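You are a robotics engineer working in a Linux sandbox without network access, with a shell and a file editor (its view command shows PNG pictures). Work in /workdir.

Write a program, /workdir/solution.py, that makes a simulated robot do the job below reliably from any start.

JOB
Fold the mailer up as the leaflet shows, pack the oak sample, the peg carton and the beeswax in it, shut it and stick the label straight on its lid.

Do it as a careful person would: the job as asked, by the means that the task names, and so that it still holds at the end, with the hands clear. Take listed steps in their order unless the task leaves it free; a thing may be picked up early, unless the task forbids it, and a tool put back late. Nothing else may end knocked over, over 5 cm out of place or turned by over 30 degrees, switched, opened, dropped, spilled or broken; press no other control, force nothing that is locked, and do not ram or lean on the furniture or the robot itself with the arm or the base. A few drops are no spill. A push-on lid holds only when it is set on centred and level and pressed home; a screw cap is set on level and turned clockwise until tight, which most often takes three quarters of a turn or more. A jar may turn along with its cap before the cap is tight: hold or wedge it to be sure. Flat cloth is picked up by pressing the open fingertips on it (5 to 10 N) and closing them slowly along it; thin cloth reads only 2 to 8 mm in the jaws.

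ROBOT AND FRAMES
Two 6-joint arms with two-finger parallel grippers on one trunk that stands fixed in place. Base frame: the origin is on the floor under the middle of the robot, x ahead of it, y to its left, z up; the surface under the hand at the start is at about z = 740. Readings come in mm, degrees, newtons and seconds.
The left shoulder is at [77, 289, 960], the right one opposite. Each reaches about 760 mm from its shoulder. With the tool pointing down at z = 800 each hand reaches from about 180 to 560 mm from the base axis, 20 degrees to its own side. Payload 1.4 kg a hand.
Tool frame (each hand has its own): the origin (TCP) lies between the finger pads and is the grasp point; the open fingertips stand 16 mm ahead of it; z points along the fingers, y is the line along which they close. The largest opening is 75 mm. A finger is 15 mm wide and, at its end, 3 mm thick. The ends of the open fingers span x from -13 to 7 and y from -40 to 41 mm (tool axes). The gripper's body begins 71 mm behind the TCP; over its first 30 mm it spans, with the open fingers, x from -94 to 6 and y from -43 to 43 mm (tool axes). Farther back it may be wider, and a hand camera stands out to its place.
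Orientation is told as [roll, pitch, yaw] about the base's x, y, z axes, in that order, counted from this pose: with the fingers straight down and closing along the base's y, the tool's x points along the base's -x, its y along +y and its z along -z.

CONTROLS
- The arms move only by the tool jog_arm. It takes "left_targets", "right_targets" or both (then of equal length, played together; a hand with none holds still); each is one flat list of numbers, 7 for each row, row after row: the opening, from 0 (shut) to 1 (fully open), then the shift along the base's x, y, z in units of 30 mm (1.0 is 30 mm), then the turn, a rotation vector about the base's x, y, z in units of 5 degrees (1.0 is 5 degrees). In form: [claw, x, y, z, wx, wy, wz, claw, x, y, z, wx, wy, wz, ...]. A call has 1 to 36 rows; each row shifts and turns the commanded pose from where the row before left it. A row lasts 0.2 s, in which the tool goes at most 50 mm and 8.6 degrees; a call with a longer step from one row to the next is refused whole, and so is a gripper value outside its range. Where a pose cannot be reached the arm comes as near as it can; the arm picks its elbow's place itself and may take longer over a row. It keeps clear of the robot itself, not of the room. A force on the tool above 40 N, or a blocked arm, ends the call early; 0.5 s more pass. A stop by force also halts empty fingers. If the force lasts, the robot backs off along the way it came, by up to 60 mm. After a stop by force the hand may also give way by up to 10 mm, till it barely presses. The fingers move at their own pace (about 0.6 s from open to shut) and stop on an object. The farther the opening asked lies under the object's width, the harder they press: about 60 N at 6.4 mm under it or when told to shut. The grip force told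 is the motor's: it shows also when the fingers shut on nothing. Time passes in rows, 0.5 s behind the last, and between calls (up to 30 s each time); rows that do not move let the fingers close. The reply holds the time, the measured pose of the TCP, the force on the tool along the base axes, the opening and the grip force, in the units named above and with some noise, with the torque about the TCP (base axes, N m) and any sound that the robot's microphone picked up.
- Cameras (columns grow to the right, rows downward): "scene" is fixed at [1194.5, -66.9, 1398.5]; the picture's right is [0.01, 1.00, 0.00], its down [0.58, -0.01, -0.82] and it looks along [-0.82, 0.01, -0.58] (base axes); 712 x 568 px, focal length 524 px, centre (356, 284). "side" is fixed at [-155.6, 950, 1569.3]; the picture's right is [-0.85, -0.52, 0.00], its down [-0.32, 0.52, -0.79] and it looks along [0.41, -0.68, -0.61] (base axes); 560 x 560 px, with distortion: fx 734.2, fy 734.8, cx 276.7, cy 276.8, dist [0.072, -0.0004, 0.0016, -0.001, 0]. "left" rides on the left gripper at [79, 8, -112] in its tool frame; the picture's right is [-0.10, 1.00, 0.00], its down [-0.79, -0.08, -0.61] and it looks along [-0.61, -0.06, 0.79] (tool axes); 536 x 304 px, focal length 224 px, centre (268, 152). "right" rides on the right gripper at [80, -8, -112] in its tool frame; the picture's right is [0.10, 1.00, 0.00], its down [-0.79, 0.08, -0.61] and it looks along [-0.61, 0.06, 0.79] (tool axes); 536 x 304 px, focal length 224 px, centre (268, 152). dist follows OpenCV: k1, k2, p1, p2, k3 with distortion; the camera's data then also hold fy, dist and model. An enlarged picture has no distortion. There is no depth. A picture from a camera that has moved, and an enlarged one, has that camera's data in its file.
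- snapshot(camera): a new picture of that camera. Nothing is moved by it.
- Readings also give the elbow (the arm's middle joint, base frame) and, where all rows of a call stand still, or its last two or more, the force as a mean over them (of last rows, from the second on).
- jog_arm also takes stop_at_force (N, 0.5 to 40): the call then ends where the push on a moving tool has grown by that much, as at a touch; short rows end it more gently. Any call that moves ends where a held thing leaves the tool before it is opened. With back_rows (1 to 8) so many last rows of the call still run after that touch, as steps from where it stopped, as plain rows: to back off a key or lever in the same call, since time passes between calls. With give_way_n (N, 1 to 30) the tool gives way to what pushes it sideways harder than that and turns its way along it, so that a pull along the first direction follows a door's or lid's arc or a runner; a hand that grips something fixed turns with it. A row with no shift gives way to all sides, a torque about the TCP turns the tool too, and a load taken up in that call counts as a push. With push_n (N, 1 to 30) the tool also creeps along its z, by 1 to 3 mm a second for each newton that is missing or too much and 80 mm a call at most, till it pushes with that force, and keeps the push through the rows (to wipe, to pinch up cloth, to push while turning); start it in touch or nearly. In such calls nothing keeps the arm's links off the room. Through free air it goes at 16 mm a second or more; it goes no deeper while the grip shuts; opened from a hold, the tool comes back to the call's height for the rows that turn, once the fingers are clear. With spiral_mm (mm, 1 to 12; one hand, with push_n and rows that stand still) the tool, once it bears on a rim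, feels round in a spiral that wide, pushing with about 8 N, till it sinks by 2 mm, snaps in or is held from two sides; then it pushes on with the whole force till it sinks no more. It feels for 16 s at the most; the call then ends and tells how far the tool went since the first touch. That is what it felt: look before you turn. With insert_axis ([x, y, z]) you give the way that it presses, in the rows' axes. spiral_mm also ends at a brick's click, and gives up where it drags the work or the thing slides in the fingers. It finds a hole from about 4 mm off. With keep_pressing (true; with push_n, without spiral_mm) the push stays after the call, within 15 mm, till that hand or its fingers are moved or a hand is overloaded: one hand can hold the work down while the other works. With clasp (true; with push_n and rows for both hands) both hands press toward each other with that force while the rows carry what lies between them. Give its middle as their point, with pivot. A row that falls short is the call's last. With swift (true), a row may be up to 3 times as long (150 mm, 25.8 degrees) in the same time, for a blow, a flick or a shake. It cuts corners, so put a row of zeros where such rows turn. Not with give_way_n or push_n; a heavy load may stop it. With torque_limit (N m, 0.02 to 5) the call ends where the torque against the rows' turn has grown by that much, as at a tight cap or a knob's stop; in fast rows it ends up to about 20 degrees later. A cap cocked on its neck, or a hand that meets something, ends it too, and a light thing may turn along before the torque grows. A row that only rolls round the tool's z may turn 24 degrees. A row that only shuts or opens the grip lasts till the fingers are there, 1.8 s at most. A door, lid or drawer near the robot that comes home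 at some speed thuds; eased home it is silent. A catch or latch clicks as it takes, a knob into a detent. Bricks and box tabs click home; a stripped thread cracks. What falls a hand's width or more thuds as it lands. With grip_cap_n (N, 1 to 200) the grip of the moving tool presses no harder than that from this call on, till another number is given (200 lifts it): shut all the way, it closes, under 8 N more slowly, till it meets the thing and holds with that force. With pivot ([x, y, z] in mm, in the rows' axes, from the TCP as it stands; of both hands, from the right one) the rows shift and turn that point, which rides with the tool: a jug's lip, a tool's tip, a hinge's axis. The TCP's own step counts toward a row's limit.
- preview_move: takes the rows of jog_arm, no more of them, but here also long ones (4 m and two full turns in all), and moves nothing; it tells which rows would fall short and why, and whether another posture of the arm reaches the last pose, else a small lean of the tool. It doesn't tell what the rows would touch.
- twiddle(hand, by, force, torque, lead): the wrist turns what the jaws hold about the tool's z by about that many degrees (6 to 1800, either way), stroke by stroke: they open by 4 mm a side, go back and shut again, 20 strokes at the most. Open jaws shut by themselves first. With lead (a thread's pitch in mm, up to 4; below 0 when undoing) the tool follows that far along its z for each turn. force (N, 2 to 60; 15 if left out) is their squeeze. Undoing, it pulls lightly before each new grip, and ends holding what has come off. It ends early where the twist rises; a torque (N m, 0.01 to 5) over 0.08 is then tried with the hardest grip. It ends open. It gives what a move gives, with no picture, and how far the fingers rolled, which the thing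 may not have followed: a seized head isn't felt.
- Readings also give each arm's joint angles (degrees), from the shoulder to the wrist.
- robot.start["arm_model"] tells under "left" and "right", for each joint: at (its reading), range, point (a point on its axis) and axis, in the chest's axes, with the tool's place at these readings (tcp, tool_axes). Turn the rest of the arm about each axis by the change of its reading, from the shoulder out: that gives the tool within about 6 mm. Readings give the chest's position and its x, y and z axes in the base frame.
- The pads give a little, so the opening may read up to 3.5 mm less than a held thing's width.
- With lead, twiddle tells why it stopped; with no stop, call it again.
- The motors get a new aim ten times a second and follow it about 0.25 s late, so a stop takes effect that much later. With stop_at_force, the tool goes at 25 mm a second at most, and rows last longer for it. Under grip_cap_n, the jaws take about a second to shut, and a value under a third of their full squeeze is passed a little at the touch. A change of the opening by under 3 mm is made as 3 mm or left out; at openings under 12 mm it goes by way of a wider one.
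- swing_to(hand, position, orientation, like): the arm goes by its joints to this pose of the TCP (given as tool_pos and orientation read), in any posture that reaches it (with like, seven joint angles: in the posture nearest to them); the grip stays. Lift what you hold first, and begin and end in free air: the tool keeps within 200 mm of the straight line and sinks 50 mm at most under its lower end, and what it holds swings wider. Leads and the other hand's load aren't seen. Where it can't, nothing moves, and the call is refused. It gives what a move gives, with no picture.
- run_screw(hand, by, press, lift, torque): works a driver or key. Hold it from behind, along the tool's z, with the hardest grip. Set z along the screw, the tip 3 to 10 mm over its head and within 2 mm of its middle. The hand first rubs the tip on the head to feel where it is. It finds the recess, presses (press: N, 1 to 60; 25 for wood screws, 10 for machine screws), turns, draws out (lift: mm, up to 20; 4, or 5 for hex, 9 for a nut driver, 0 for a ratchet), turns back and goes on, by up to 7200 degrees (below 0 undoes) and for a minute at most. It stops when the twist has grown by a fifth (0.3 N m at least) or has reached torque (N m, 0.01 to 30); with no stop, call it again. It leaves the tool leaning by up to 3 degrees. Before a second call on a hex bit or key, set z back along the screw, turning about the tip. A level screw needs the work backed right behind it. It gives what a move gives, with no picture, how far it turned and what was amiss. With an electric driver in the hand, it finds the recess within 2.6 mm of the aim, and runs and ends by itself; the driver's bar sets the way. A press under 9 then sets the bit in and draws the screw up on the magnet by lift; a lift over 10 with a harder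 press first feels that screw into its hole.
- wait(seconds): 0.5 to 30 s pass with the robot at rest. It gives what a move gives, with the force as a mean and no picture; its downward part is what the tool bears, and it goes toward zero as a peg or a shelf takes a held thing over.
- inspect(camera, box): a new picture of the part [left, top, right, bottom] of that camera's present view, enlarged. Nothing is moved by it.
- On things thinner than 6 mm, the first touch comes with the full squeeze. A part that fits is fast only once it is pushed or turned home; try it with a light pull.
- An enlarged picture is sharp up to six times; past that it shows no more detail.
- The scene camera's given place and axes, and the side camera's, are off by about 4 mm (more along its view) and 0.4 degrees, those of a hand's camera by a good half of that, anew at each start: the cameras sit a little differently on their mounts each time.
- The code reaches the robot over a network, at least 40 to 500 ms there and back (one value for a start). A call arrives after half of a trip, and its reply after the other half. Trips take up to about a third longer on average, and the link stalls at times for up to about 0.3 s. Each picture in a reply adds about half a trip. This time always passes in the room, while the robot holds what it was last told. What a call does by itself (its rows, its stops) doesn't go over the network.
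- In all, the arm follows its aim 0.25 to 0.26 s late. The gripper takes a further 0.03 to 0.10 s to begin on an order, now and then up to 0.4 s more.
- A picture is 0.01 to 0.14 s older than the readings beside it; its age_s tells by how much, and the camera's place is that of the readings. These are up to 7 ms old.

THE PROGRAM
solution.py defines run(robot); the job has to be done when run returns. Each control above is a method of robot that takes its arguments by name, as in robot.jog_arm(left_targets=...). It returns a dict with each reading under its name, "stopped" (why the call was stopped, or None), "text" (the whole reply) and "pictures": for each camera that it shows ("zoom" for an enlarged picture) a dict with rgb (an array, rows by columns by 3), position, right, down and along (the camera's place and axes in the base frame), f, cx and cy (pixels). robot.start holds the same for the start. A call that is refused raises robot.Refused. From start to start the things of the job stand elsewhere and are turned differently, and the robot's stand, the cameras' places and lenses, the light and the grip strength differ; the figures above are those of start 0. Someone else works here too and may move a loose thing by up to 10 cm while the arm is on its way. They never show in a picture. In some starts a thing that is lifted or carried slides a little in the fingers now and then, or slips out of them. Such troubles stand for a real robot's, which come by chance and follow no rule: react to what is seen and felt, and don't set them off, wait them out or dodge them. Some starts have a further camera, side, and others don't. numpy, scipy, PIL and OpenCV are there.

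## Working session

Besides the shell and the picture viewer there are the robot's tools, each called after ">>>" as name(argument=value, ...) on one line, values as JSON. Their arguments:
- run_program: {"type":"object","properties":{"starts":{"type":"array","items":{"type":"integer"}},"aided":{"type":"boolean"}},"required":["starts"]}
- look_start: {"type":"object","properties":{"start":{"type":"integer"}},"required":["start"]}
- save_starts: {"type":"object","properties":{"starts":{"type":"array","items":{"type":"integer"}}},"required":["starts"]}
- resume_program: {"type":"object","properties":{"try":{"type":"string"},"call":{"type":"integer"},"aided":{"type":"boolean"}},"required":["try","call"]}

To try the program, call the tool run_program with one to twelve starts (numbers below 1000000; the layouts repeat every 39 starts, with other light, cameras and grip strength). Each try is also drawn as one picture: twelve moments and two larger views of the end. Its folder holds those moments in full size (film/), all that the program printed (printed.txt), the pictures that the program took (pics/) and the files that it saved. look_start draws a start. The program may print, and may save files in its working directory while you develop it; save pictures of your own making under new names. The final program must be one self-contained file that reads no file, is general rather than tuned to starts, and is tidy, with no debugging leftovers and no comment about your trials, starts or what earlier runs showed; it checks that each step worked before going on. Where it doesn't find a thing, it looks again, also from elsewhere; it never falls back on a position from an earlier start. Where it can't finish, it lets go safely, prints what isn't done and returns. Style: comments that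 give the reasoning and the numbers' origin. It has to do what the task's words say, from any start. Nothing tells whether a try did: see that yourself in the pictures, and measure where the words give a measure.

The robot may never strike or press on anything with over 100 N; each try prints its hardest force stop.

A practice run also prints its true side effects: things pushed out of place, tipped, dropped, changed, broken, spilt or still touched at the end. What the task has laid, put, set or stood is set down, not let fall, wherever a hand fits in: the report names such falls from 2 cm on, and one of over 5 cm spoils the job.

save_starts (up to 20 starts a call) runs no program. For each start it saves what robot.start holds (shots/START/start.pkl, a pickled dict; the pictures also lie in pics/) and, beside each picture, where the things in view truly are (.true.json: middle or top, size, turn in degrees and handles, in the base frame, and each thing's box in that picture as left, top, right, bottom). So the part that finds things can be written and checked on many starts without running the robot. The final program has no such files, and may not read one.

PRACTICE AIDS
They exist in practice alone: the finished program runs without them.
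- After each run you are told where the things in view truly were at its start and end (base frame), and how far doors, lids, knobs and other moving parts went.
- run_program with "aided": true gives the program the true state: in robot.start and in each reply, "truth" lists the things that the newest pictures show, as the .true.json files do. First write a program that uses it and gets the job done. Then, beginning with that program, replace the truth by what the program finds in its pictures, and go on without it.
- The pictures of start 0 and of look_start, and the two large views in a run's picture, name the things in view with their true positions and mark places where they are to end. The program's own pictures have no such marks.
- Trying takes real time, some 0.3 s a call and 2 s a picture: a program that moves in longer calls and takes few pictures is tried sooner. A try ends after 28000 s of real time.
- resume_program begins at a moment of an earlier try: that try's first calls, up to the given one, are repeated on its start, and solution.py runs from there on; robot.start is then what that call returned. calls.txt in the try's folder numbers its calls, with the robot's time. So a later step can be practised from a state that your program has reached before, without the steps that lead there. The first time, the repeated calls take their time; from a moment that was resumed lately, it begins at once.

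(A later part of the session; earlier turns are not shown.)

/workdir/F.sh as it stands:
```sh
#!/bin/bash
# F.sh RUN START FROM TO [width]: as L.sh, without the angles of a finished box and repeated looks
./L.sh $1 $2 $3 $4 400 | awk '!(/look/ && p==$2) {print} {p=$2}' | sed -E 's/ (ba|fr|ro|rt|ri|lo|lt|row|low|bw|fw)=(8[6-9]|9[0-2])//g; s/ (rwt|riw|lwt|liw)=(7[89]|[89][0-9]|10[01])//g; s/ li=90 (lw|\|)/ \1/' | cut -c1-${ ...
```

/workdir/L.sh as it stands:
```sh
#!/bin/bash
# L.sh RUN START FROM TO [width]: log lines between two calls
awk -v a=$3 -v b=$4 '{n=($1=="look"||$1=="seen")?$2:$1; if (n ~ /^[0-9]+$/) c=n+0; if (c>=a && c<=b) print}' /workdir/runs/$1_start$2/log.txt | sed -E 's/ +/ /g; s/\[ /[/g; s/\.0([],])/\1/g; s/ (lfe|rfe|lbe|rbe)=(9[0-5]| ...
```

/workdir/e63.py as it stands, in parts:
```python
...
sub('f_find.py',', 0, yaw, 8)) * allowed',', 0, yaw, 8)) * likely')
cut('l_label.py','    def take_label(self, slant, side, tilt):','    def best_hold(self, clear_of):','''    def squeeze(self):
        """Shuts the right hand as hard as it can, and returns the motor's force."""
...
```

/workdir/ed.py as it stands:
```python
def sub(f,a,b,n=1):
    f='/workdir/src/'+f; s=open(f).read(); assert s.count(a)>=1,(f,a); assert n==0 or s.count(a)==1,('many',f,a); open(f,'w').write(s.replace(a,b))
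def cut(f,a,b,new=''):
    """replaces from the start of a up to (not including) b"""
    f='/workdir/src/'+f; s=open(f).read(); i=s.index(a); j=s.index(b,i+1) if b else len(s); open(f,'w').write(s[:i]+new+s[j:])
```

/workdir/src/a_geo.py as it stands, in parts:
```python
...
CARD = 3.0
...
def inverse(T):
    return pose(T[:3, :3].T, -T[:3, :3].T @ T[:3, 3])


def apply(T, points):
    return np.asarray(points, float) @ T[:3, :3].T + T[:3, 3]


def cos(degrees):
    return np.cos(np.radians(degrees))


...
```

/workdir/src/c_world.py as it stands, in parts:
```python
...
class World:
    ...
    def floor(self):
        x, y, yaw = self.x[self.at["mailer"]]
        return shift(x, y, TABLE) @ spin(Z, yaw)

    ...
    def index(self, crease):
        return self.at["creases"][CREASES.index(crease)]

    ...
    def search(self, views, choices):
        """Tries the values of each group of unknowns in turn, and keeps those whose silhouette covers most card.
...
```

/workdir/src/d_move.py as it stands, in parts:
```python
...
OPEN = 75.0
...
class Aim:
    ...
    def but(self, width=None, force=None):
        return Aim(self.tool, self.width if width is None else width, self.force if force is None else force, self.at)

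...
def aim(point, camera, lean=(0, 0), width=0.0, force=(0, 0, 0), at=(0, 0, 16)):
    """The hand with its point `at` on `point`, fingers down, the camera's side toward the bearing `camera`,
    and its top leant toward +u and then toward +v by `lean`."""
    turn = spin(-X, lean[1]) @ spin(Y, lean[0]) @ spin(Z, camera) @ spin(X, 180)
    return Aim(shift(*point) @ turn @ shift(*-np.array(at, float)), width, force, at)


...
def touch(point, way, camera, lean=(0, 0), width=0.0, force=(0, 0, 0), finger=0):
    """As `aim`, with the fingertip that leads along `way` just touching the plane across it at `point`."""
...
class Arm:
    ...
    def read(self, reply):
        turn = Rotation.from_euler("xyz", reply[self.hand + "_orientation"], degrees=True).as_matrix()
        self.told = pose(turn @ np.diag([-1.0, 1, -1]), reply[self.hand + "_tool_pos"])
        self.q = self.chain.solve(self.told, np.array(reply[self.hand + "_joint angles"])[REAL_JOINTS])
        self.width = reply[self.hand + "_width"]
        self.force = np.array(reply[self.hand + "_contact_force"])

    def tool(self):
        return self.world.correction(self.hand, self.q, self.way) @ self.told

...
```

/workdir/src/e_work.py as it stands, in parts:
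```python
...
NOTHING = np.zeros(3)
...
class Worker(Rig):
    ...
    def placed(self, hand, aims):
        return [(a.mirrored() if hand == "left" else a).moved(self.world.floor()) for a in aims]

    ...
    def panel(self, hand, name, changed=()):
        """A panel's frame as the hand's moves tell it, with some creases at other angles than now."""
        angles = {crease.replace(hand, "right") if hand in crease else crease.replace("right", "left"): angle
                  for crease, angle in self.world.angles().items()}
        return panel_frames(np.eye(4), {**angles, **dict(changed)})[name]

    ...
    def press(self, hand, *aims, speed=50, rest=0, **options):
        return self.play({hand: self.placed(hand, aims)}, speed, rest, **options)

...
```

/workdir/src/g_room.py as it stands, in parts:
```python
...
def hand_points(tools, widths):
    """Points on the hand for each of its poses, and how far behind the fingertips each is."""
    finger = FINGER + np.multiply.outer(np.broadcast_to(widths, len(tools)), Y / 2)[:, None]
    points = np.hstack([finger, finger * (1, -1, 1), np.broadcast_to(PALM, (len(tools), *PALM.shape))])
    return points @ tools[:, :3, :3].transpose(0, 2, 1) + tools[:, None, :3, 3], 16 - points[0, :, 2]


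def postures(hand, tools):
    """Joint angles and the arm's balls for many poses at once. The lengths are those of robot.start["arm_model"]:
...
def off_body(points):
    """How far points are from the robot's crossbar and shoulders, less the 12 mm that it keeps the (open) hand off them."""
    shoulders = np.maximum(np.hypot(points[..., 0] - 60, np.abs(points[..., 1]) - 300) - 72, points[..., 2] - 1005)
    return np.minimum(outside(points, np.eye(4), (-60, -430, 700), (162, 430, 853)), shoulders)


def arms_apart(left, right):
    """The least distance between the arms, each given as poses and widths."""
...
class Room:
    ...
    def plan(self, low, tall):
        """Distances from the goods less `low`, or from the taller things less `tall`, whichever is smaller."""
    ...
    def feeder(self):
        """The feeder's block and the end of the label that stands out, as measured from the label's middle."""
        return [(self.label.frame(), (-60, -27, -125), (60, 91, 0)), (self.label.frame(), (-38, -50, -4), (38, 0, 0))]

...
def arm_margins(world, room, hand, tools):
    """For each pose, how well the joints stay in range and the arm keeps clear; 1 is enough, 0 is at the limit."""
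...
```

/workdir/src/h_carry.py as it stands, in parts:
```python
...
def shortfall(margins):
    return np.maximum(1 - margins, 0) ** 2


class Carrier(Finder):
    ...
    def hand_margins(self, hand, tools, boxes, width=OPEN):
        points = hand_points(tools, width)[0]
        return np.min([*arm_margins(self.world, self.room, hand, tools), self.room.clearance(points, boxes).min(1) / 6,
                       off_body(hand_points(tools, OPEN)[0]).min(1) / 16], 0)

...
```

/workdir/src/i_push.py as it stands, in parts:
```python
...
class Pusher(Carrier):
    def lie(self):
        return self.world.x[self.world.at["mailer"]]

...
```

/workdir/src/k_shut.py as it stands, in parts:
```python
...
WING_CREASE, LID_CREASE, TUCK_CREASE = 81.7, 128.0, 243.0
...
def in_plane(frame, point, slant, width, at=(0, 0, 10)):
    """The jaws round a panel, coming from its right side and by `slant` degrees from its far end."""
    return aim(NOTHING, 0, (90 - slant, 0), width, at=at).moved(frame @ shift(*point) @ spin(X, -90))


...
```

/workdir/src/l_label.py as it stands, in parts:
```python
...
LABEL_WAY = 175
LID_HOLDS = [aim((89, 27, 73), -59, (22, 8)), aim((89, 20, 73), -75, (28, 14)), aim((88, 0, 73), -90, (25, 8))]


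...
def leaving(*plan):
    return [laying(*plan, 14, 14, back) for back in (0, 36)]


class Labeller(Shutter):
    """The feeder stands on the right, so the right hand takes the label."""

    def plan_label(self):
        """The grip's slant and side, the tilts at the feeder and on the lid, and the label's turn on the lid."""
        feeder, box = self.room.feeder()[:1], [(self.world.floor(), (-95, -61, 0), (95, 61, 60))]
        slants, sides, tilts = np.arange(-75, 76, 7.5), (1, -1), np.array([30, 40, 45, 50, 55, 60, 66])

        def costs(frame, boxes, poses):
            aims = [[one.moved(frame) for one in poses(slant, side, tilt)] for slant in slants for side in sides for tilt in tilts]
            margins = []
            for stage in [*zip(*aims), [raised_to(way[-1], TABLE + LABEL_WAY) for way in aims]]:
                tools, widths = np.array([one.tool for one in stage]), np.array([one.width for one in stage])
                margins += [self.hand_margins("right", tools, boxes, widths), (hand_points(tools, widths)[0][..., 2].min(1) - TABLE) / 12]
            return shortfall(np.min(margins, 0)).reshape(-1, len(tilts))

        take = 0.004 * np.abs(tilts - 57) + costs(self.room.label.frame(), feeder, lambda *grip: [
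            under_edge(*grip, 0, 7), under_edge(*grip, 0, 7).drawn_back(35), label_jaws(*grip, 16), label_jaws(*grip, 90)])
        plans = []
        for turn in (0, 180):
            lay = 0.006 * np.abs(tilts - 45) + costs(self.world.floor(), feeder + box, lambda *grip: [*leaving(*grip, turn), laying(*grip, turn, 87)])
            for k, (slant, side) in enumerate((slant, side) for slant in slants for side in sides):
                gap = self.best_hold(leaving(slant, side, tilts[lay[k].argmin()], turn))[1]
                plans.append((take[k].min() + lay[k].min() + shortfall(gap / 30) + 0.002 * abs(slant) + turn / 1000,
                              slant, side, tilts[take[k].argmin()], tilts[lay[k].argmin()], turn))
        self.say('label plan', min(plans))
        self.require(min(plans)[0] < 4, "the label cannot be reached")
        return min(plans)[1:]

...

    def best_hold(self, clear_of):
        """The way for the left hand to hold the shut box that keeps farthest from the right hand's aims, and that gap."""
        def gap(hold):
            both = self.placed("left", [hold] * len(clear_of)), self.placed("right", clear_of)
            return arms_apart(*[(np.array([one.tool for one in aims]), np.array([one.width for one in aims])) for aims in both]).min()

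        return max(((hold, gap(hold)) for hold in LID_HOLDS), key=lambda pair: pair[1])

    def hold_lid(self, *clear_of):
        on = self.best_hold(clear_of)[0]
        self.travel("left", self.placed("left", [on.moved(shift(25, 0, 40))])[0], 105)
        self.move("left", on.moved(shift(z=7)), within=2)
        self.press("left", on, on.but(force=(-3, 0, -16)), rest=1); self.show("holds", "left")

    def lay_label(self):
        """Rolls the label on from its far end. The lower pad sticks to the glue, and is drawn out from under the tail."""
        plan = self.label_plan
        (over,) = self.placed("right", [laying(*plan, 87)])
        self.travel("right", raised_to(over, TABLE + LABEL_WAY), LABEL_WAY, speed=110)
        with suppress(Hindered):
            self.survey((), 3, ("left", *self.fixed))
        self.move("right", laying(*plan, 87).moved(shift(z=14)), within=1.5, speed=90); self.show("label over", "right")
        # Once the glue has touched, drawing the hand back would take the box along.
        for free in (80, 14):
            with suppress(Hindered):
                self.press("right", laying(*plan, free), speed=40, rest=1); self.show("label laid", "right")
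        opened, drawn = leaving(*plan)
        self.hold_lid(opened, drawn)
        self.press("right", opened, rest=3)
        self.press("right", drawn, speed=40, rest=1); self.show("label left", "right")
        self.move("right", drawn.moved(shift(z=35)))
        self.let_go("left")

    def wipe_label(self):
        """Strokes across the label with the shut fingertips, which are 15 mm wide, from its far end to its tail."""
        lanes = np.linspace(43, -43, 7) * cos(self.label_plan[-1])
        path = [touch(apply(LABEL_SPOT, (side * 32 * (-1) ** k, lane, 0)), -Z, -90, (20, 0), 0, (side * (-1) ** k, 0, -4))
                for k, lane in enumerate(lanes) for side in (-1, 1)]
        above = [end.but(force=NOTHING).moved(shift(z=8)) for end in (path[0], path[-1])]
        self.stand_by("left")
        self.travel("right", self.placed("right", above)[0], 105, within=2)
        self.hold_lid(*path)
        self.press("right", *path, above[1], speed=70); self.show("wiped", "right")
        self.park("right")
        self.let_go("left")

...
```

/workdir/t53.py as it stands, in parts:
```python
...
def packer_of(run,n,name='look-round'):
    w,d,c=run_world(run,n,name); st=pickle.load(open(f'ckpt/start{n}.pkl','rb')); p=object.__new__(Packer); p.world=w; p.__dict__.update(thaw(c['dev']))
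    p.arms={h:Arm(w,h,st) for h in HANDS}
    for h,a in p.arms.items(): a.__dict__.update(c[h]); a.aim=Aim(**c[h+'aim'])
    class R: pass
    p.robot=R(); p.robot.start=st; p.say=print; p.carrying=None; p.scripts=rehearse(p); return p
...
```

View /workdir/tmp/m.png

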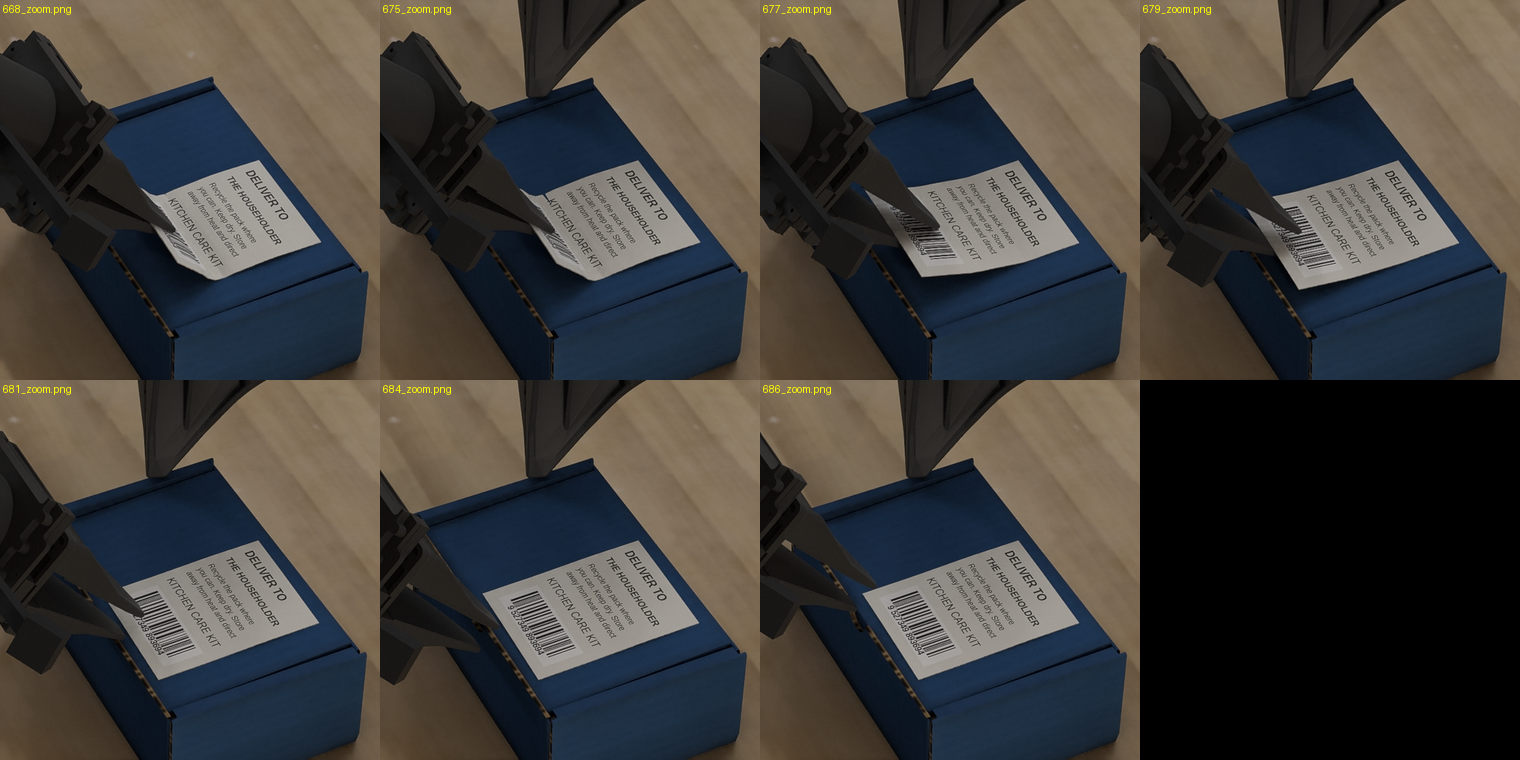

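```bash
cd /workdir && grep -h "label plan" runs/0{66,67,69,70,75}_*/log.txt | sed -E 's/np\.(float|int)64//g; s/[()]//g' | awk '{printf "%.2f %s %s %s %s %s\n",$3,$4,$5,$6,$7,$8}' | sort -k6,6n -k2,2n | awk '{printf "%s | ", $0} NR%4==0 {print ""}'; cat t49.py | head -20; cat dv.py
```

```text
0.71 -52.5, 1, 60, 45, 0 | 0.42 -45.0, 1, 66, 45, 0 | 0.50 -45.0, 1, 66, 45, 0 | 0.16 -37.5, 1, 66, 45, 0 | 
0.25 -37.5, 1, 66, 40, 0 | 0.33 -37.5, 1, 66, 40, 0 | 0.09 -22.5, 1, 55, 50, 0 | 0.15 -22.5, 1, 55, 45, 0 | 
0.01 0.0, -1, 55, 45, 0 | 0.01 0.0, -1, 55, 45, 0 | 0.01 0.0, -1, 55, 45, 0 | 0.01 0.0, -1, 55, 45, 0 | 
0.01 0.0, -1, 55, 45, 0 | 0.01 0.0, -1, 55, 45, 0 | 0.01 0.0, -1, 55, 45, 0 | 0.01 0.0, -1, 55, 45, 0 | 
0.01 0.0, -1, 55, 45, 0 | 0.01 0.0, -1, 55, 45, 0 | 0.01 0.0, -1, 55, 45, 0 | 0.01 0.0, -1, 55, 45, 0 | 
0.01 0.0, -1, 55, 45, 0 | 0.01 0.0, -1, 55, 45, 0 | 0.01 0.0, -1, 55, 45, 0 | 0.01 0.0, -1, 55, 45, 0 | 
0.01 0.0, -1, 55, 45, 0 | 0.01 0.0, -1, 55, 45, 0 | 0.01 0.0, -1, 55, 45, 0 | 0.01 0.0, -1, 55, 45, 0 | 
0.01 0.0, -1, 55, 45, 0 | 0.01 0.0, -1, 55, 45, 0 | 0.01 0.0, -1, 55, 45, 0 | 0.01 0.0, -1, 55, 45, 0 | 
0.01 0.0, -1, 60, 45, 0 | 0.01 0.0, -1, 60, 45, 0 | 0.15 0.0, -1, 66, 45, 0 | 0.04 15.0, -1, 55, 45, 0 | 
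0.04 15.0, -1, 55, 45, 0 | 0.09 22.5, -1, 66, 45, 0 | 0.59 22.5, -1, 66, 45, 0 | 0.93 30.0, -1, 66, 40, 0 | 
0.44 37.5, 1, 66, 66, 180 | 0.34 60.0, 1, 60, 45, 180 | 0.34 60.0, 1, 60, 45, 180 | 0.34 60.0, 1, 60, 45, 180 | 
0.35 67.5, 1, 60, 45, 180 | 0.35 67.5, 1, 60, 45, 180 | 0.35 67.5, 1, 66, 45, 180 | from t45 import *
exec(open('src/y_dev.py').read().split('class Stub')[1].split('TOP =')[0].join(['class Stub','']))
def packer(n,name):
    w,st,c=world_of(n,name); p=object.__new__(Packer); p.world=w; p.__dict__.update(thaw(c['dev']))
    p.arms={h:Arm(w,h,st) for h in HANDS}
    for h,a in p.arms.items(): a.__dict__.update(c[h]); a.aim=Aim(**c[h+'aim'])
    p.say=print; p.carrying=None
    return p
if __name__=='__main__':
    p=packer(12,'shut-the-lid')
    def go(**k):
        T=np.array([a.tool for a in k['right']]); print(postures('right',T)[0].round()); print(T[:,:3,3].round()); raise SystemExit
    p.go=go; print(p.world.chains['right'].limits.T); p.look_at_label()
import sys,pickle,glob,json,time
from PIL import Image
for f in sorted(glob.glob('/workdir/src/[a-x]_*.py')): exec(compile(open(f).read(),f,'exec'))
np.set_printoptions(precision=2,suppress=True,linewidth=200)
from tools import truth,start
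def draw(w,v,reach=2,k=1.5):
    e,J,m,f=w.misses(v,reach)
    im=cv2.resize(v.rgb.clip(0,255).astype(np.uint8),None,fx=k,fy=k,interpolation=cv2.INTER_CUBIC)
    for p,ok,b,mm in zip(e.pixels,f,e.bare,m):
        cv2.circle(im,tuple(np.round(((p+.5)*k-.5)*8).astype(int)),10,((0,255,0) if b else (0,255,255)) if ok and abs(mm)<1.2 else (255,0,0),-1,cv2.LINE_AA,3)
    return im
def sheet(ims,cols,name='/workdir/tmp/m.png'):
    h=max(i.shape[0] for i in ims); w=max(i.shape[1] for i in ims)
    S=np.zeros((h*(-(-len(ims)//cols)),w*cols,3),np.uint8)
    for k,i in enumerate(ims): S[k//cols*h:k//cols*h+i.shape[0],k%cols*w:k%cols*w+i.shape[1]]=i
    Image.fromarray(S).save(name)
def fits(d):
    with open(d+'/fits.pkl','rb') as f:
        while f.peek(1): yield pickle.load(f)
```

```bash
cd /workdir && cat > t80.py <<'E'
from t53 import *
np.set_printoptions(precision=1,suppress=True,linewidth=200)
import re
cases=[]
for d in sorted(glob.glob('runs/0[67][05679]_*')):
    m=re.search(r'label plan (.*)',open(d+'/log.txt').read())
    if m:
        pl=eval(m[1]); key=(pl[1],pl[2],pl[4],pl[5])
        cases.append((d[5:8],int(d.split('start')[1]),key))
seen={}
for run,n,key in cases:
    if seen.get(key,0)>=1: continue
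    try: p=packer_of(run,n,'shut-the-lid')
    except Exception as e: continue
    seen[key]=seen.get(key,0)+1
    cl=leaving(*key); s=cos(key[3])
    def gap(hold):
        both = p.placed("left", [hold] * len(cl)), p.placed("right", cl)
        return arms_apart(*[(np.array([one.tool for one in aims]), np.array([one.width for one in aims])) for aims in both]).min()
    res=[]
    for cam in range(-150,91,30):
        for lu in (10,25,40):
            for lv in (0,12,25):
                h=touch((-2,36*s,72),-Z,cam,(lu,lv*s))
                m=p.hand_margins('left',np.array([p.placed('left',[h])[0].tool]),p.room.feeder(),0)[0]
                res.append((shortfall(gap(h)/35)+shortfall(m)+lu/1000+lv/1000,cam,lu,lv,round(gap(h)),round(m,1)))
    print(n,p.lie(),tuple(map(float,key)),round(p.best_hold(cl)[1]),[tuple(map(float,r[1:])) for r in sorted(res)[:3]])
E
OMP_NUM_THREADS=1 python3 t80.py
```

```text
20 [410.7  -5.  -90.9] (0.0, -1.0, 45.0, 0.0) 66 [(-150.0, 10.0, 0.0, 43.0, 3.6), (0.0, 10.0, 0.0, 43.0, 3.2), (-150.0, 10.0, 12.0, 46.0, 1.2)]
23 [391.7   9.  -92.7] (-37.5, 1.0, 40.0, 0.0) 115 [(-150.0, 10.0, 0.0, 51.0, 3.7), (-120.0, 10.0, 0.0, 52.0, 3.9), (-90.0, 10.0, 0.0, 51.0, 3.5)]
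24 [390.8   6.4 -90.2] (15.0, -1.0, 45.0, 0.0) 38 [(-150.0, 10.0, 0.0, 40.0, 3.0), (0.0, 10.0, 0.0, 38.0, 4.0), (-150.0, 10.0, 12.0, 46.0, 2.3)]
25 [381.8 -22.3 -87.6] (-52.5, 1.0, 45.0, 0.0) 120 [(-150.0, 10.0, 0.0, 52.0, 2.4), (-120.0, 10.0, 0.0, 54.0, 4.1), (-90.0, 10.0, 0.0, 53.0, 3.6)]
29 [393.8   6.3 -91.8] (22.5, -1.0, 45.0, 0.0) 24 [(-150.0, 10.0, 0.0, 35.0, 3.7), (-120.0, 10.0, 0.0, 32.0, 3.4), (-150.0, 10.0, 12.0, 33.0, 1.4)]
31 [396.    6.3 -89.3] (30.0, -1.0, 40.0, 0.0) 30 [(-150.0, 10.0, 0.0, 38.0, 3.0), (-120.0, 10.0, 0.0, 42.0, 3.2), (0.0, 10.0, 0.0, 40.0, 2.9)]
113 [418.1  -6.6 -91.9] (67.5, 1.0, 45.0, 180.0) 117 [(-150.0, 10.0, 0.0, 54.0, 2.8), (-120.0, 10.0, 0.0, 49.0, 4.8), (0.0, 10.0, 0.0, 35.0, 4.7)]
114 [377.7   0.1 -84.3] (-37.5, 1.0, 45.0, 0.0) 115 [(-150.0, 10.0, 0.0, 47.0, 2.4), (-120.0, 10.0, 0.0, 50.0, 4.5), (-90.0, 10.0, 0.0, 50.0, 4.1)]
96 [393.4   5.6 -91.3] (60.0, 1.0, 45.0, 180.0) 113 [(-150.0, 10.0, 0.0, 54.0, 2.6), (-120.0, 10.0, 0.0, 49.0, 4.8), (30.0, 10.0, 0.0, 52.0, 5.1)]
55 [388.5   5.1 -92.1] (-45.0, 1.0, 45.0, 0.0) 117 [(-150.0, 10.0, 0.0, 51.0, 3.9), (-120.0, 10.0, 0.0, 52.0, 4.3), (-90.0, 10.0, 0.0, 52.0, 3.8)]
80 [391.4 -19.6 -84.5] (-22.5, 1.0, 50.0, 0.0) 109 [(-90.0, 10.0, 0.0, 37.0, 3.1), (-60.0, 10.0, 0.0, 44.0, 2.7), (-30.0, 10.0, 0.0, 46.0, 2.7)]
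82 [391.7   4.  -90.2] (37.5, 1.0, 66.0, 180.0) 68 [(30.0, 10.0, 12.0, 46.0, 4.8), (60.0, 10.0, 12.0, 38.0, 1.6), (-150.0, 25.0, 0.0, 42.0, 3.6)]
119 [388.6  -3.5 -84.7] (-22.5, 1.0, 45.0, 0.0) 109 [(-150.0, 10.0, 0.0, 39.0, 2.8), (-120.0, 10.0, 0.0, 37.0, 3.9), (-90.0, 10.0, 0.0, 47.0, 3.4)]
```

```bash
cd /workdir && cat > e.py <<'E'
from ed import *
sub('l_label.py','''LID_HOLDS = [aim((89, 27, 73), -59, (22, 8)), aim((89, 20, 73), -75, (28, 14)), aim((88, 0, 73), -90, (25, 8))]
''','''RIM_HOLDS = [aim((89, 27, 73), -59, (22, 8), force=(-3, 0, -16)), aim((89, 20, 73), -75, (28, 14), force=(-3, 0, -16)),
             aim((88, 0, 73), -90, (25, 8), force=(-3, 0, -16))]
''')
sub('l_label.py','''class Labeller(Shutter):''','''def label_holds(turn):
    """The left hand on the label's far end, told as for the right one."""
    return [touch((-10, 36 * cos(turn), 72), -Z, camera, (22, 8 * cos(turn)), force=-13 * Z) for camera in (-130, -90, 0)]


class Labeller(Shutter):''')
sub('l_label.py','''self.best_hold(leaving(slant, side, tilts[lay[k].argmin()], turn))[1]''','''self.best_hold(label_holds(turn), leaving(slant, side, tilts[lay[k].argmin()], turn))[1]''')
sub('l_label.py','''    def best_hold(self, clear_of):
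        """The way for the left hand to hold the shut box that keeps farthest from the right hand's aims, and that gap."""''','''    def best_hold(self, holds, clear_of):
        """The left hand's hold on the shut box that keeps farthest from the right hand's aims, and that gap."""''')
sub('l_label.py','''for hold in LID_HOLDS)''','''for hold in holds)''')
sub('l_label.py','''    def hold_lid(self, *clear_of):
        on = self.best_hold(clear_of)[0]
''','''    def hold_lid(self, holds, clear_of):
        pressing = self.best_hold(holds, clear_of)[0]
        on = pressing.but(force=NOTHING)
''')
sub('l_label.py','''self.press("left", on, on.but(force=(-3, 0, -16)), rest=1)''','''self.press("left", on, pressing, rest=1)''')
sub('l_label.py','''The lower pad sticks to the glue, and is drawn out from under the tail."""''','''The lower pad sticks to the glue, so it is drawn out from under the
        tail while the other hand presses the far end down."""''')
sub('l_label.py','''self.hold_lid(opened, drawn)''','''self.hold_lid(label_holds(plan[-1]), [opened, drawn])''')
sub('l_label.py','''self.hold_lid(*path)''','''self.hold_lid(RIM_HOLDS, path)''')
E
python3 e.py; python3 - <<'E'
import re
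s=open('/workdir/t80.py').read()
s=s[:s.index("    res=[]")]+'''    print(n,tuple(map(float,key)),[(round(gap(h)),round(p.hand_margins('left',np.array([p.placed('left',[h])[0].tool]),p.room.feeder(),0)[0],1)) for h in label_holds(key[3])])
'''
open('/workdir/t80.py','w').write(s)
E
OMP_NUM_THREADS=1 python3 t80.py | sed 's/np.float64//g'
```

```text
20 (0.0, -1.0, 45.0, 0.0) [(43, (3.5)), (17, (2.6)), (46, (3.2))]
23 (-37.5, 1.0, 40.0, 0.0) [(48, (3.9)), (49, (3.2)), (51, (3.7))]
24 (15.0, -1.0, 45.0, 0.0) [(44, (4.3)), (23, (3.6)), (46, (4.0))]
25 (-52.5, 1.0, 45.0, 0.0) [(50, (4.6)), (50, (3.9)), (52, (4.1))]
29 (22.5, -1.0, 45.0, 0.0) [(44, (3.4)), (20, (2.7)), (37, (3.1))]
31 (30.0, -1.0, 40.0, 0.0) [(46, (3.4)), (27, (2.6)), (41, (3.0))]
113 (67.5, 1.0, 45.0, 180.0) [(48, (5.0)), (41, (4.9)), (47, (5.2))]
114 (-37.5, 1.0, 45.0, 0.0) [(47, (4.5)), (47, (4.5)), (49, (4.5))]
96 (60.0, 1.0, 45.0, 180.0) [(47, (4.6)), (41, (5.1)), (47, (4.8))]
55 (-45.0, 1.0, 45.0, 0.0) [(48, (4.4)), (49, (3.7)), (50, (4.1))]
80 (-22.5, 1.0, 50.0, 0.0) [(43, (4.4)), (43, (3.6)), (45, (3.7))]
82 (37.5, 1.0, 66.0, 180.0) [(31, (4.5)), (8, (5.1)), (26, (4.8))]
119 (-22.5, 1.0, 45.0, 0.0) [(44, (4.5)), (45, (3.8)), (47, (3.9))]
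```

```bash
cd /workdir && ./F.sh 075 130 590 650 190 | head -60
```

```text
591 t=890 120: l [-66 37 134] err[0 -3 -5] w43.4 g1 F[-5 -3 3] M=391,-1,741,-90,0 llw=119 rlw=94 li=3
592 t=892 170: l [-52 53 133] err[-7 0 -6] w13.1 g2 F[-2 -4 1] M=391,-1,741,-90,0 llw=165 li=2 rlw=94
593 t=894 flat: l [-51 56 133] err[-6 0 -6] w6.8 g26 F[-3 -3 1] M=391,0,741,-90,0 llw=172 rlw=94
594 t=896 let: l [-97 39 140] err[1 0 1] w49.9 g0 F[1 -5 0] M=391,0,741,-90,0 llw=93 rlw=94
 look 598 231/565 [387.1 -0.6 -90.3] rw=94 lw=104 | M=391,0,741,-90,0 rlw=94 llw=93
== fold the left wing done at call 599 t=900
601 t=905 pinched: l [-39 51 221] err[-1 -3 -7] w2.2 g54 F[-1 -2 1] M=391,0,741,-90,0 tf=14 rlw=94 llw=93
602 t=908 creased: l [-39 93 176] err[-1 -3 9] w2.2 g53 F[0 0 6] M=391,0,741,-90,0 tf=108 llw=93 li=-33 rlw=94
603 t=910 back: l [-39 54 212] err[-1 -2 -2] w2.2 g54 F[-1 -2 -1] M=391,0,742,-90,0 tf=51 rlw=94 llw=93 li=-7
 look 608 236/568 [387.7 -0.2 -90.8] li=-6 tu=55 rw=94 lw=104 | M=392,0,741,-90,0 rlw=94 li=-4 llw=93
== crease the tuck flap done at call 609 t=916
612 t=926 lid 42: l [-22 -48 128] err[-2 0 -1] w50.2 g1 F[-3 -4 4] M=392,0,741,-90,0 rlw=94 tf=85 li=52 llw=93
615 t=930 folded: l [-31 -21 119] err[-15 -11 -12] w40.9 g2 F[-6 -6 2] M=396,1,741,-93,0 rlw=94 tf=98 li=61 llw=93
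618 t=934 folded: l [-24 -22 110] err[-14 2 -7] w40.9 g1 F[2 1 1] M=402,0,741,-96,0 tf=98 rlw=94 li=61 llw=93
621 t=938 folded: l [-21 -32 95] err[-7 4 7] w40.9 g2 F[0 -3 5] M=402,0,741,-96,0 tf=92 rlw=94 li=70 llw=93
622 t=942 opened: l [-29 -24 96] err[-4 -3 -6] w74.9 g1 F[0 -2 1] M=402,0,741,-96,0 tf=55 rlw=94 li=76 llw=93
623 t=943 down: l [-35 -38 75] err[-10 -11 6] w74.5 g0 F[-2 -3 18] M=402,0,741,-96,0 tf=34 rlw=94 li=87
624 t=944 home: l [-36 -38 73] err[-11 -11 4] w74.9 g0 F[-2 -3 22] M=402,0,741,-96,0 tf=30 rlw=94 li=88
625 t=947 off: l [-26 -25 100] err[-1 2 0] w74.9 g0 F[-2 -4 -1] M=402,0,741,-96,0 tf=43 rlw=94 li=74 llw=93
 look 628 46/459 [388.3 0.5 -91.1] li=42 tu=90 rw=94 lw=104 | M=402,0,741,-96,0 rlw=94 li=52 tf=46
NOT DONE shut the lid
 look 636 113/332 [396.8 8. -97.8] li=45 tu=90 rw=94 lw=103 | M=401,8,741,-98,0 llw=92 rlw=94
 look 640 478/980 [397.6 7.3 -97.9] li=49 tu=47 rw=94 lw=104 | M=401,8,741,-98,0 llw=92 rlw=94
 look 643 97/308 [397.2 8.1 -97.6] li=49 tu=47 rw=94 lw=104 | M=401,8,741,-98,0 llw=92 rlw=94
648 t=976 steady: r [97 -26 66] err[4 -8 -7] w0.0 g37 F[7 0 24] M=401,8,741,-98,0 rlw=94 li=49 tf=46
```

```bash
cd /workdir && cat > t81.py <<'E'
import glob,re,sys
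for d in sorted(sum((glob.glob(f'runs/{r}_*') for r in sys.argv[1:]),[])):
    L=open(d+'/log.txt').read().split('\n')
    try: i=[k for k,l in enumerate(L) if l.startswith('== fold the left wing')][0]
    except IndexError: continue
    out=[]
    def g(l,k):
        m=re.search(' '+k+r'=(-?\d+)',l); return m[1] if m else '0'
    for l in L[i:]:
        if l.startswith('== shut'): out.append('OK'); break
        if 'NOT DONE' in l or 'TROUBLE' in l: out.append('BAD'); break
        m=re.search(r't=\d+ (creased|back|lid 42|folded): l \[.*?\] err\[(.*?)\]',l)
        if m: out.append(f"{m[1][:2]} {g(l,'li'):>3}/{g(l,'tf'):>3}"+(' ('+','.join(m[2].split())+')' if m[1] in('creased','lid 42') else '').ljust(11 if m[1] in('creased','lid 42') else 0))
    print(d[5:8],d.split('start')[1].rjust(3),' '.join(out))
E
python3 t81.py 069 070 075
```

```text
069  55 cr -38/113 (-1,3,4)   ba -11/ 56 li  47/ 95 (-12,3,-6) fo  50/119 fo  53/122 fo  63/121 OK
069  69 cr -37/111 (2,1,5)    ba -12/ 54 li  46/102 (-2,6,0)   fo  54/122 fo  46/128 fo  58/126 OK
069  79 cr -40/113 (1,-1,5)   ba -13/ 57 li  44/ 98 (-2,5,0)   fo  51/120 fo  49/124 fo  61/119 OK
069  80 cr -43/114 (0,0,4)    ba -16/ 58 li  44/ 97 (0,5,-2)   fo  45/123 fo  46/128 fo  60/122 OK
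069  82 cr -38/110 (1,1,6)    ba -11/ 53 li  45/ 98 (1,7,4)    fo  51/120 fo  48/125 fo  58/124 OK
069  88 cr -42/114 (1,3,2)    ba -13/ 55 li  46/ 97 (-2,8,0)   fo  53/124 fo  46/128 fo  59/127 OK
069  89 cr -40/112 (1,1,4)    ba -13/ 56 li  45/ 93 (-4,3,-1)  fo  53/120 fo  46/128 fo  60/122 OK
069  92 cr -39/112 (0,2,3)    ba -13/ 55 li  45/ 98 (-4,5,-1)  fo  55/120 fo  46/127 fo  59/122 OK
069  93 cr -38/113 (3,3,5)    ba -10/ 54 li  47/ 91 (-6,7,-3)  fo  54/113 fo  49/122 fo  64/115 OK
069  95 cr -40/113 (2,0,5)    ba -13/ 56 li  46/ 94 (-1,7,-1)  fo  52/119 fo  49/126 fo  61/122 OK
069  97 cr -40/113 (1,2,5)    ba -12/ 56 li  46/ 98 (3,4,1)    fo  54/115 fo  62/115 fo  64/114 OK
070 117 cr -40/112 (0,0,4)    ba -13/ 57 li  44/ 99 (-2,8,0)   fo  43/121 fo  50/124 fo  60/122 OK
070 119 cr -42/115 (1,-1,2)   ba -14/ 58 li  46/ 95 (1,6,-2)   fo  53/115 fo  62/115 fo  71/115 OK
070 122 cr -38/112 (0,0,5)    ba -13/ 56 li  49/ 92 (-3,0,0)   fo  60/ 99 fo  66/104 fo  74/101 OK
070 123 cr -37/112 (1,2,5)    ba -10/ 56 li  48/ 90 (-3,7,-2)  fo  56/116 fo  51/123 fo  63/119 OK
070 124 cr -39/113 (0,0,4)    ba -11/ 56 li  47/ 93 (-7,5,-2)  fo  53/116 fo  50/124 fo  63/120 OK
070 126 cr   0/ 84 (2,9,28)   ba  10/ 32 BAD
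070 127 cr -42/113 (-1,1,4)   ba -14/ 56 li  43/ 99 (-5,9,-2)  fo  49/121 fo  47/126 fo  58/126 OK
070 128 cr -42/114 (1,1,1)    ba -13/ 57 li  40/ 97 (-1,9,0)   fo  45/118 fo  49/124 fo  60/124 OK
075 129 cr -38/112 (1,1,4)    ba -12/ 57 li  45/ 99 (-4,5,-1)  fo  43/122 fo  49/125 fo  59/124 OK
075 130 cr -33/108 (-1,-3,9)  ba  -7/ 51 li  52/ 85 (-2,0,-1)  fo  61/ 98 fo  61/ 98 fo  70/ 92 BAD
075 131 cr -40/113 (0,3,4)    ba -13/ 55 li  47/ 97 (-1,2,-2)  fo  56/117 fo  47/128 fo  60/122 OK
075 132 cr -39/112 (1,1,5)    ba -11/ 55 li  49/ 93 (-6,0,-5)  fo  53/117 fo  49/122 fo  62/118 OK
075 133 cr -37/111 (-1,-1,6)  ba -11/ 56 li  44/ 93 (-4,9,0)   fo  50/114 fo  49/122 fo  62/119 OK
075 134 cr -37/112 (2,2,4)    ba  -9/ 54 li  48/ 90 (-5,6,-4)  fo  55/115 fo  50/120 fo  63/116 OK
075 135 cr -37/112 (3,-1,5)   ba -11/ 56 li  47/ 93 (-5,3,-2)  fo  54/112 fo  50/121 fo  63/115 OK
075 137 cr -41/114 (1,2,4)    ba -12/ 56 li  45/ 94 (-5,8,-1)  fo  52/120 fo  49/125 fo  62/121 OK
075 138 cr -37/112 (0,1,6)    ba -10/ 55 li  47/ 93 (-4,4,1)   fo  55/117 fo  53/120 fo  64/118 OK
075 139 cr -36/109 (1,-1,7)   ba  -9/ 52 li  50/ 89 (-13,3,-6) fo  56/114 fo  50/122 fo  64/116 OK
075 140 cr -40/114 (0,1,4)    ba -12/ 56 li  48/ 94 (-6,7,-2)  fo  56/114 fo  50/124 fo  65/115 OK
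```

```bash
cd /workdir && cat > t82.py <<'E'
from t53 import *
np.set_printoptions(precision=1,suppress=True,linewidth=200)
for run,n in (('075',130),('075',139),('070',122),('075',133)):
    p=packer_of(run,n,'fold-the-left-wing'); print(n,p.lie())
    for slant in (68,55,45):
      for lid,tuck in ((-44,116),(-44,126),(-52,126),(-52,134),(-58,134)):
        frame=p.panel('left','tuck',{'lid':lid,'tuck':tuck})
        a=p.placed('left',[in_plane(frame,(38,TUCK_CREASE+44,CARD/2),slant,0)])[0]
        T=a.tool[None]; q=postures('left',T)[0][0]
        pts=apply(inverse(p.world.floor()),hand_points(T,0)[0][0])
        if n==130 or slant==68: print(' ',slant,lid,tuck,q,arm_margins(p.world,p.room,'left',T).ravel(),'bar',off_body(hand_points(T,OPEN)[0]).min().round(),'low',pts[:,2].min().round())
print(p.world.chains['left'].limits.T)
E
OMP_NUM_THREADS=1 python3 t82.py; sed -n 1,200p src/a_geo.py | grep -n -i -A3 "wing\|tuck" | head -40
```

```text
130 [387.1  -0.6 -90.3]
  68 -44 116 [ 43.3  26.9 134.5 -54.4 109.3 -77.5] [ 3.8 24.2  3.7] bar 184.0 low 145.0
  68 -44 126 [ 44.3  37.5 136.5 -76.7 111.7 -84.5] [ 1.  23.7  3.6] bar 177.0 low 125.0
  68 -52 126 [ 42.4  32.4 133.3 -60.6 108.7 -79.2] [ 3.1 23.   4.1] bar 190.0 low 130.0
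  68 -52 134 [ 43.1  41.  134.2 -77.9 110.5 -84.7] [ 0.9 22.5  3.7] bar 187.0 low 114.0
  68 -58 134 [ 41.8  37.1 132.3 -66.3 108.5 -80.7] [ 2.3 22.3  4. ] bar 194.0 low 116.0
  55 -44 116 [ 37.1  25.9 139.4 -61.2  90.5 -79.7] [ 3.  23.9  3.6] bar 178.0 low 143.0
  55 -44 126 [ 37.9  36.8 141.1 -81.8  92.4 -85.5] [ 0.4 23.2  3.7] bar 171.0 low 124.0
  55 -52 126 [ 36.2  31.7 137.9 -67.   89.9 -81.1] [ 2.3 23.   3.7] bar 184.0 low 127.0
  55 -52 134 [ 36.8  40.4 138.5 -82.9  91.3 -85.6] [ 0.3 22.2  3.8] bar 181.0 low 112.0
  55 -58 134 [ 35.7  36.6 136.6 -72.4  89.6 -82.3] [ 1.6 22.   4. ] bar 188.0 low 114.0
  45 -44 116 [ 31.6  26.7 140.9 -65.   75.3 -80.8] [ 2.5 23.2  3.5] bar 179.0 low 140.0
  45 -44 126 [ 32.3  37.1 142.2 -84.   76.9 -86. ] [ 0.1 22.5  3.9] bar 171.0 low 123.0
  45 -52 126 [ 30.8  32.5 139.  -70.3  74.8 -82. ] [ 1.8 22.2  3.8] bar 184.0 low 125.0
  45 -52 134 [ 31.3  40.8 139.4 -84.9  75.8 -86.1] [ 0.  21.3  4. ] bar 181.0 low 111.0
  45 -58 134 [ 30.4  37.4 137.6 -75.2  74.5 -83.1] [ 1.2 21.3  3.9] bar 188.0 low 112.0
139 [391.   -8.9 -81. ]
  68 -44 116 [ 45.7  27.7 130.3 -47.9 120.  -72.4] [ 5.  26.6  3.7] bar 194.0 low 146.0
  68 -44 126 [ 47.   37.5 132.7 -70.5 123.3 -81.4] [ 2.1 26.2  3.9] bar 187.0 low 126.0
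  68 -52 126 [ 44.7  32.7 129.7 -54.5 119.6 -74.6] [ 4.1 25.6  4.3] bar 199.0 low 130.0
  68 -52 134 [ 45.6  40.8 130.9 -72.1 121.9 -81.6] [ 1.9 25.4  3.8] bar 196.0 low 114.0
  68 -58 134 [ 44.1  37.1 129.1 -60.5 119.5 -76.5] [ 3.4 24.9  4. ] bar 203.0 low 116.0
122 [390.7   3.9 -89.8]
  68 -44 116 [ 41.5  26.3 132.3 -49.3 107.5 -76.3] [ 4.7 16.3  3.8] bar 196.0 low 147.0
  68 -44 126 [ 42.6  35.9 135.3 -71.4 110.2 -82.9] [ 1.9 15.4  4.1] bar 188.0 low 127.0
  68 -52 126 [ 40.6  31.5 131.4 -55.6 107.1 -77.9] [ 3.9 15.6  4.1] bar 200.0 low 131.0
  68 -52 134 [ 41.4  39.5 133.  -72.9 109.1 -83.1] [ 1.7 14.9  4.1] bar 196.0 low 114.0
  68 -58 134 [ 40.2  36.1 130.7 -61.4 107.  -79.3] [ 3.2 15.1  4.1] bar 204.0 low 116.0
133 [385.8   4.2 -90.9]
  68 -44 116 [ 42.2  26.  134.4 -52.4 107.3 -77.3] [ 3.9 22.3  3.8] bar 187.0 low 146.0
  68 -44 126 [ 43.2  36.3 137.  -74.7 109.8 -83.8] [ 1.1 21.8  3.8] bar 179.0 low 126.0
  68 -52 126 [ 41.3  31.4 133.3 -58.7 106.8 -78.8] [ 3.1 21.3  4. ] bar 192.0 low 130.0
  68 -52 134 [ 42.   39.9 134.6 -76.  108.7 -84. ] [ 0.9 20.8  3.8] bar 189.0 low 114.0
  68 -58 134 [ 40.8  36.2 132.5 -64.5 106.7 -80.3] [ 2.3 20.3  4.1] bar 196.0 low 116.0
[[-145.5  -85.5   22.   -85.5    4.5 -115.5]
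 [ 170.5  115.5  172.5   85.5  175.5  115.5]]
86:        "tuck": ("lid", (0, 243), X, mirrored([(77, 243)] + corner)),
87-    }
88-    ear = [(90, 62), (141, 62), (144, 65), (144, 110.5), (119, 124), (90, 125.3)]
89-    one_side = {
--
95:        "wing": ("lid", 81.7, [(81.7, 130.5), (91, 131.4), (99.3, 134.6), (111.2, 142.7), (124, 155.2),
96-                               (136.6, 171.6), (141, 179.4), (141, 214.5), (81.7, 236)]),
97-    }
98-    for side, s in (("right", 1), ("left", -1)):
--
144:        following = np.roll(outline, -1, 0)
145:        sense = np.sign(np.cross(outline, following)[:, 2].sum())
146:        for a, b in zip(outline, following):
147-            n = max(1, int(np.linalg.norm(b - a) / 4))
148-            panel += [k] * n
149-            points += [a + (b - a) * (i + 0.5) / n for i in range(n)]
```

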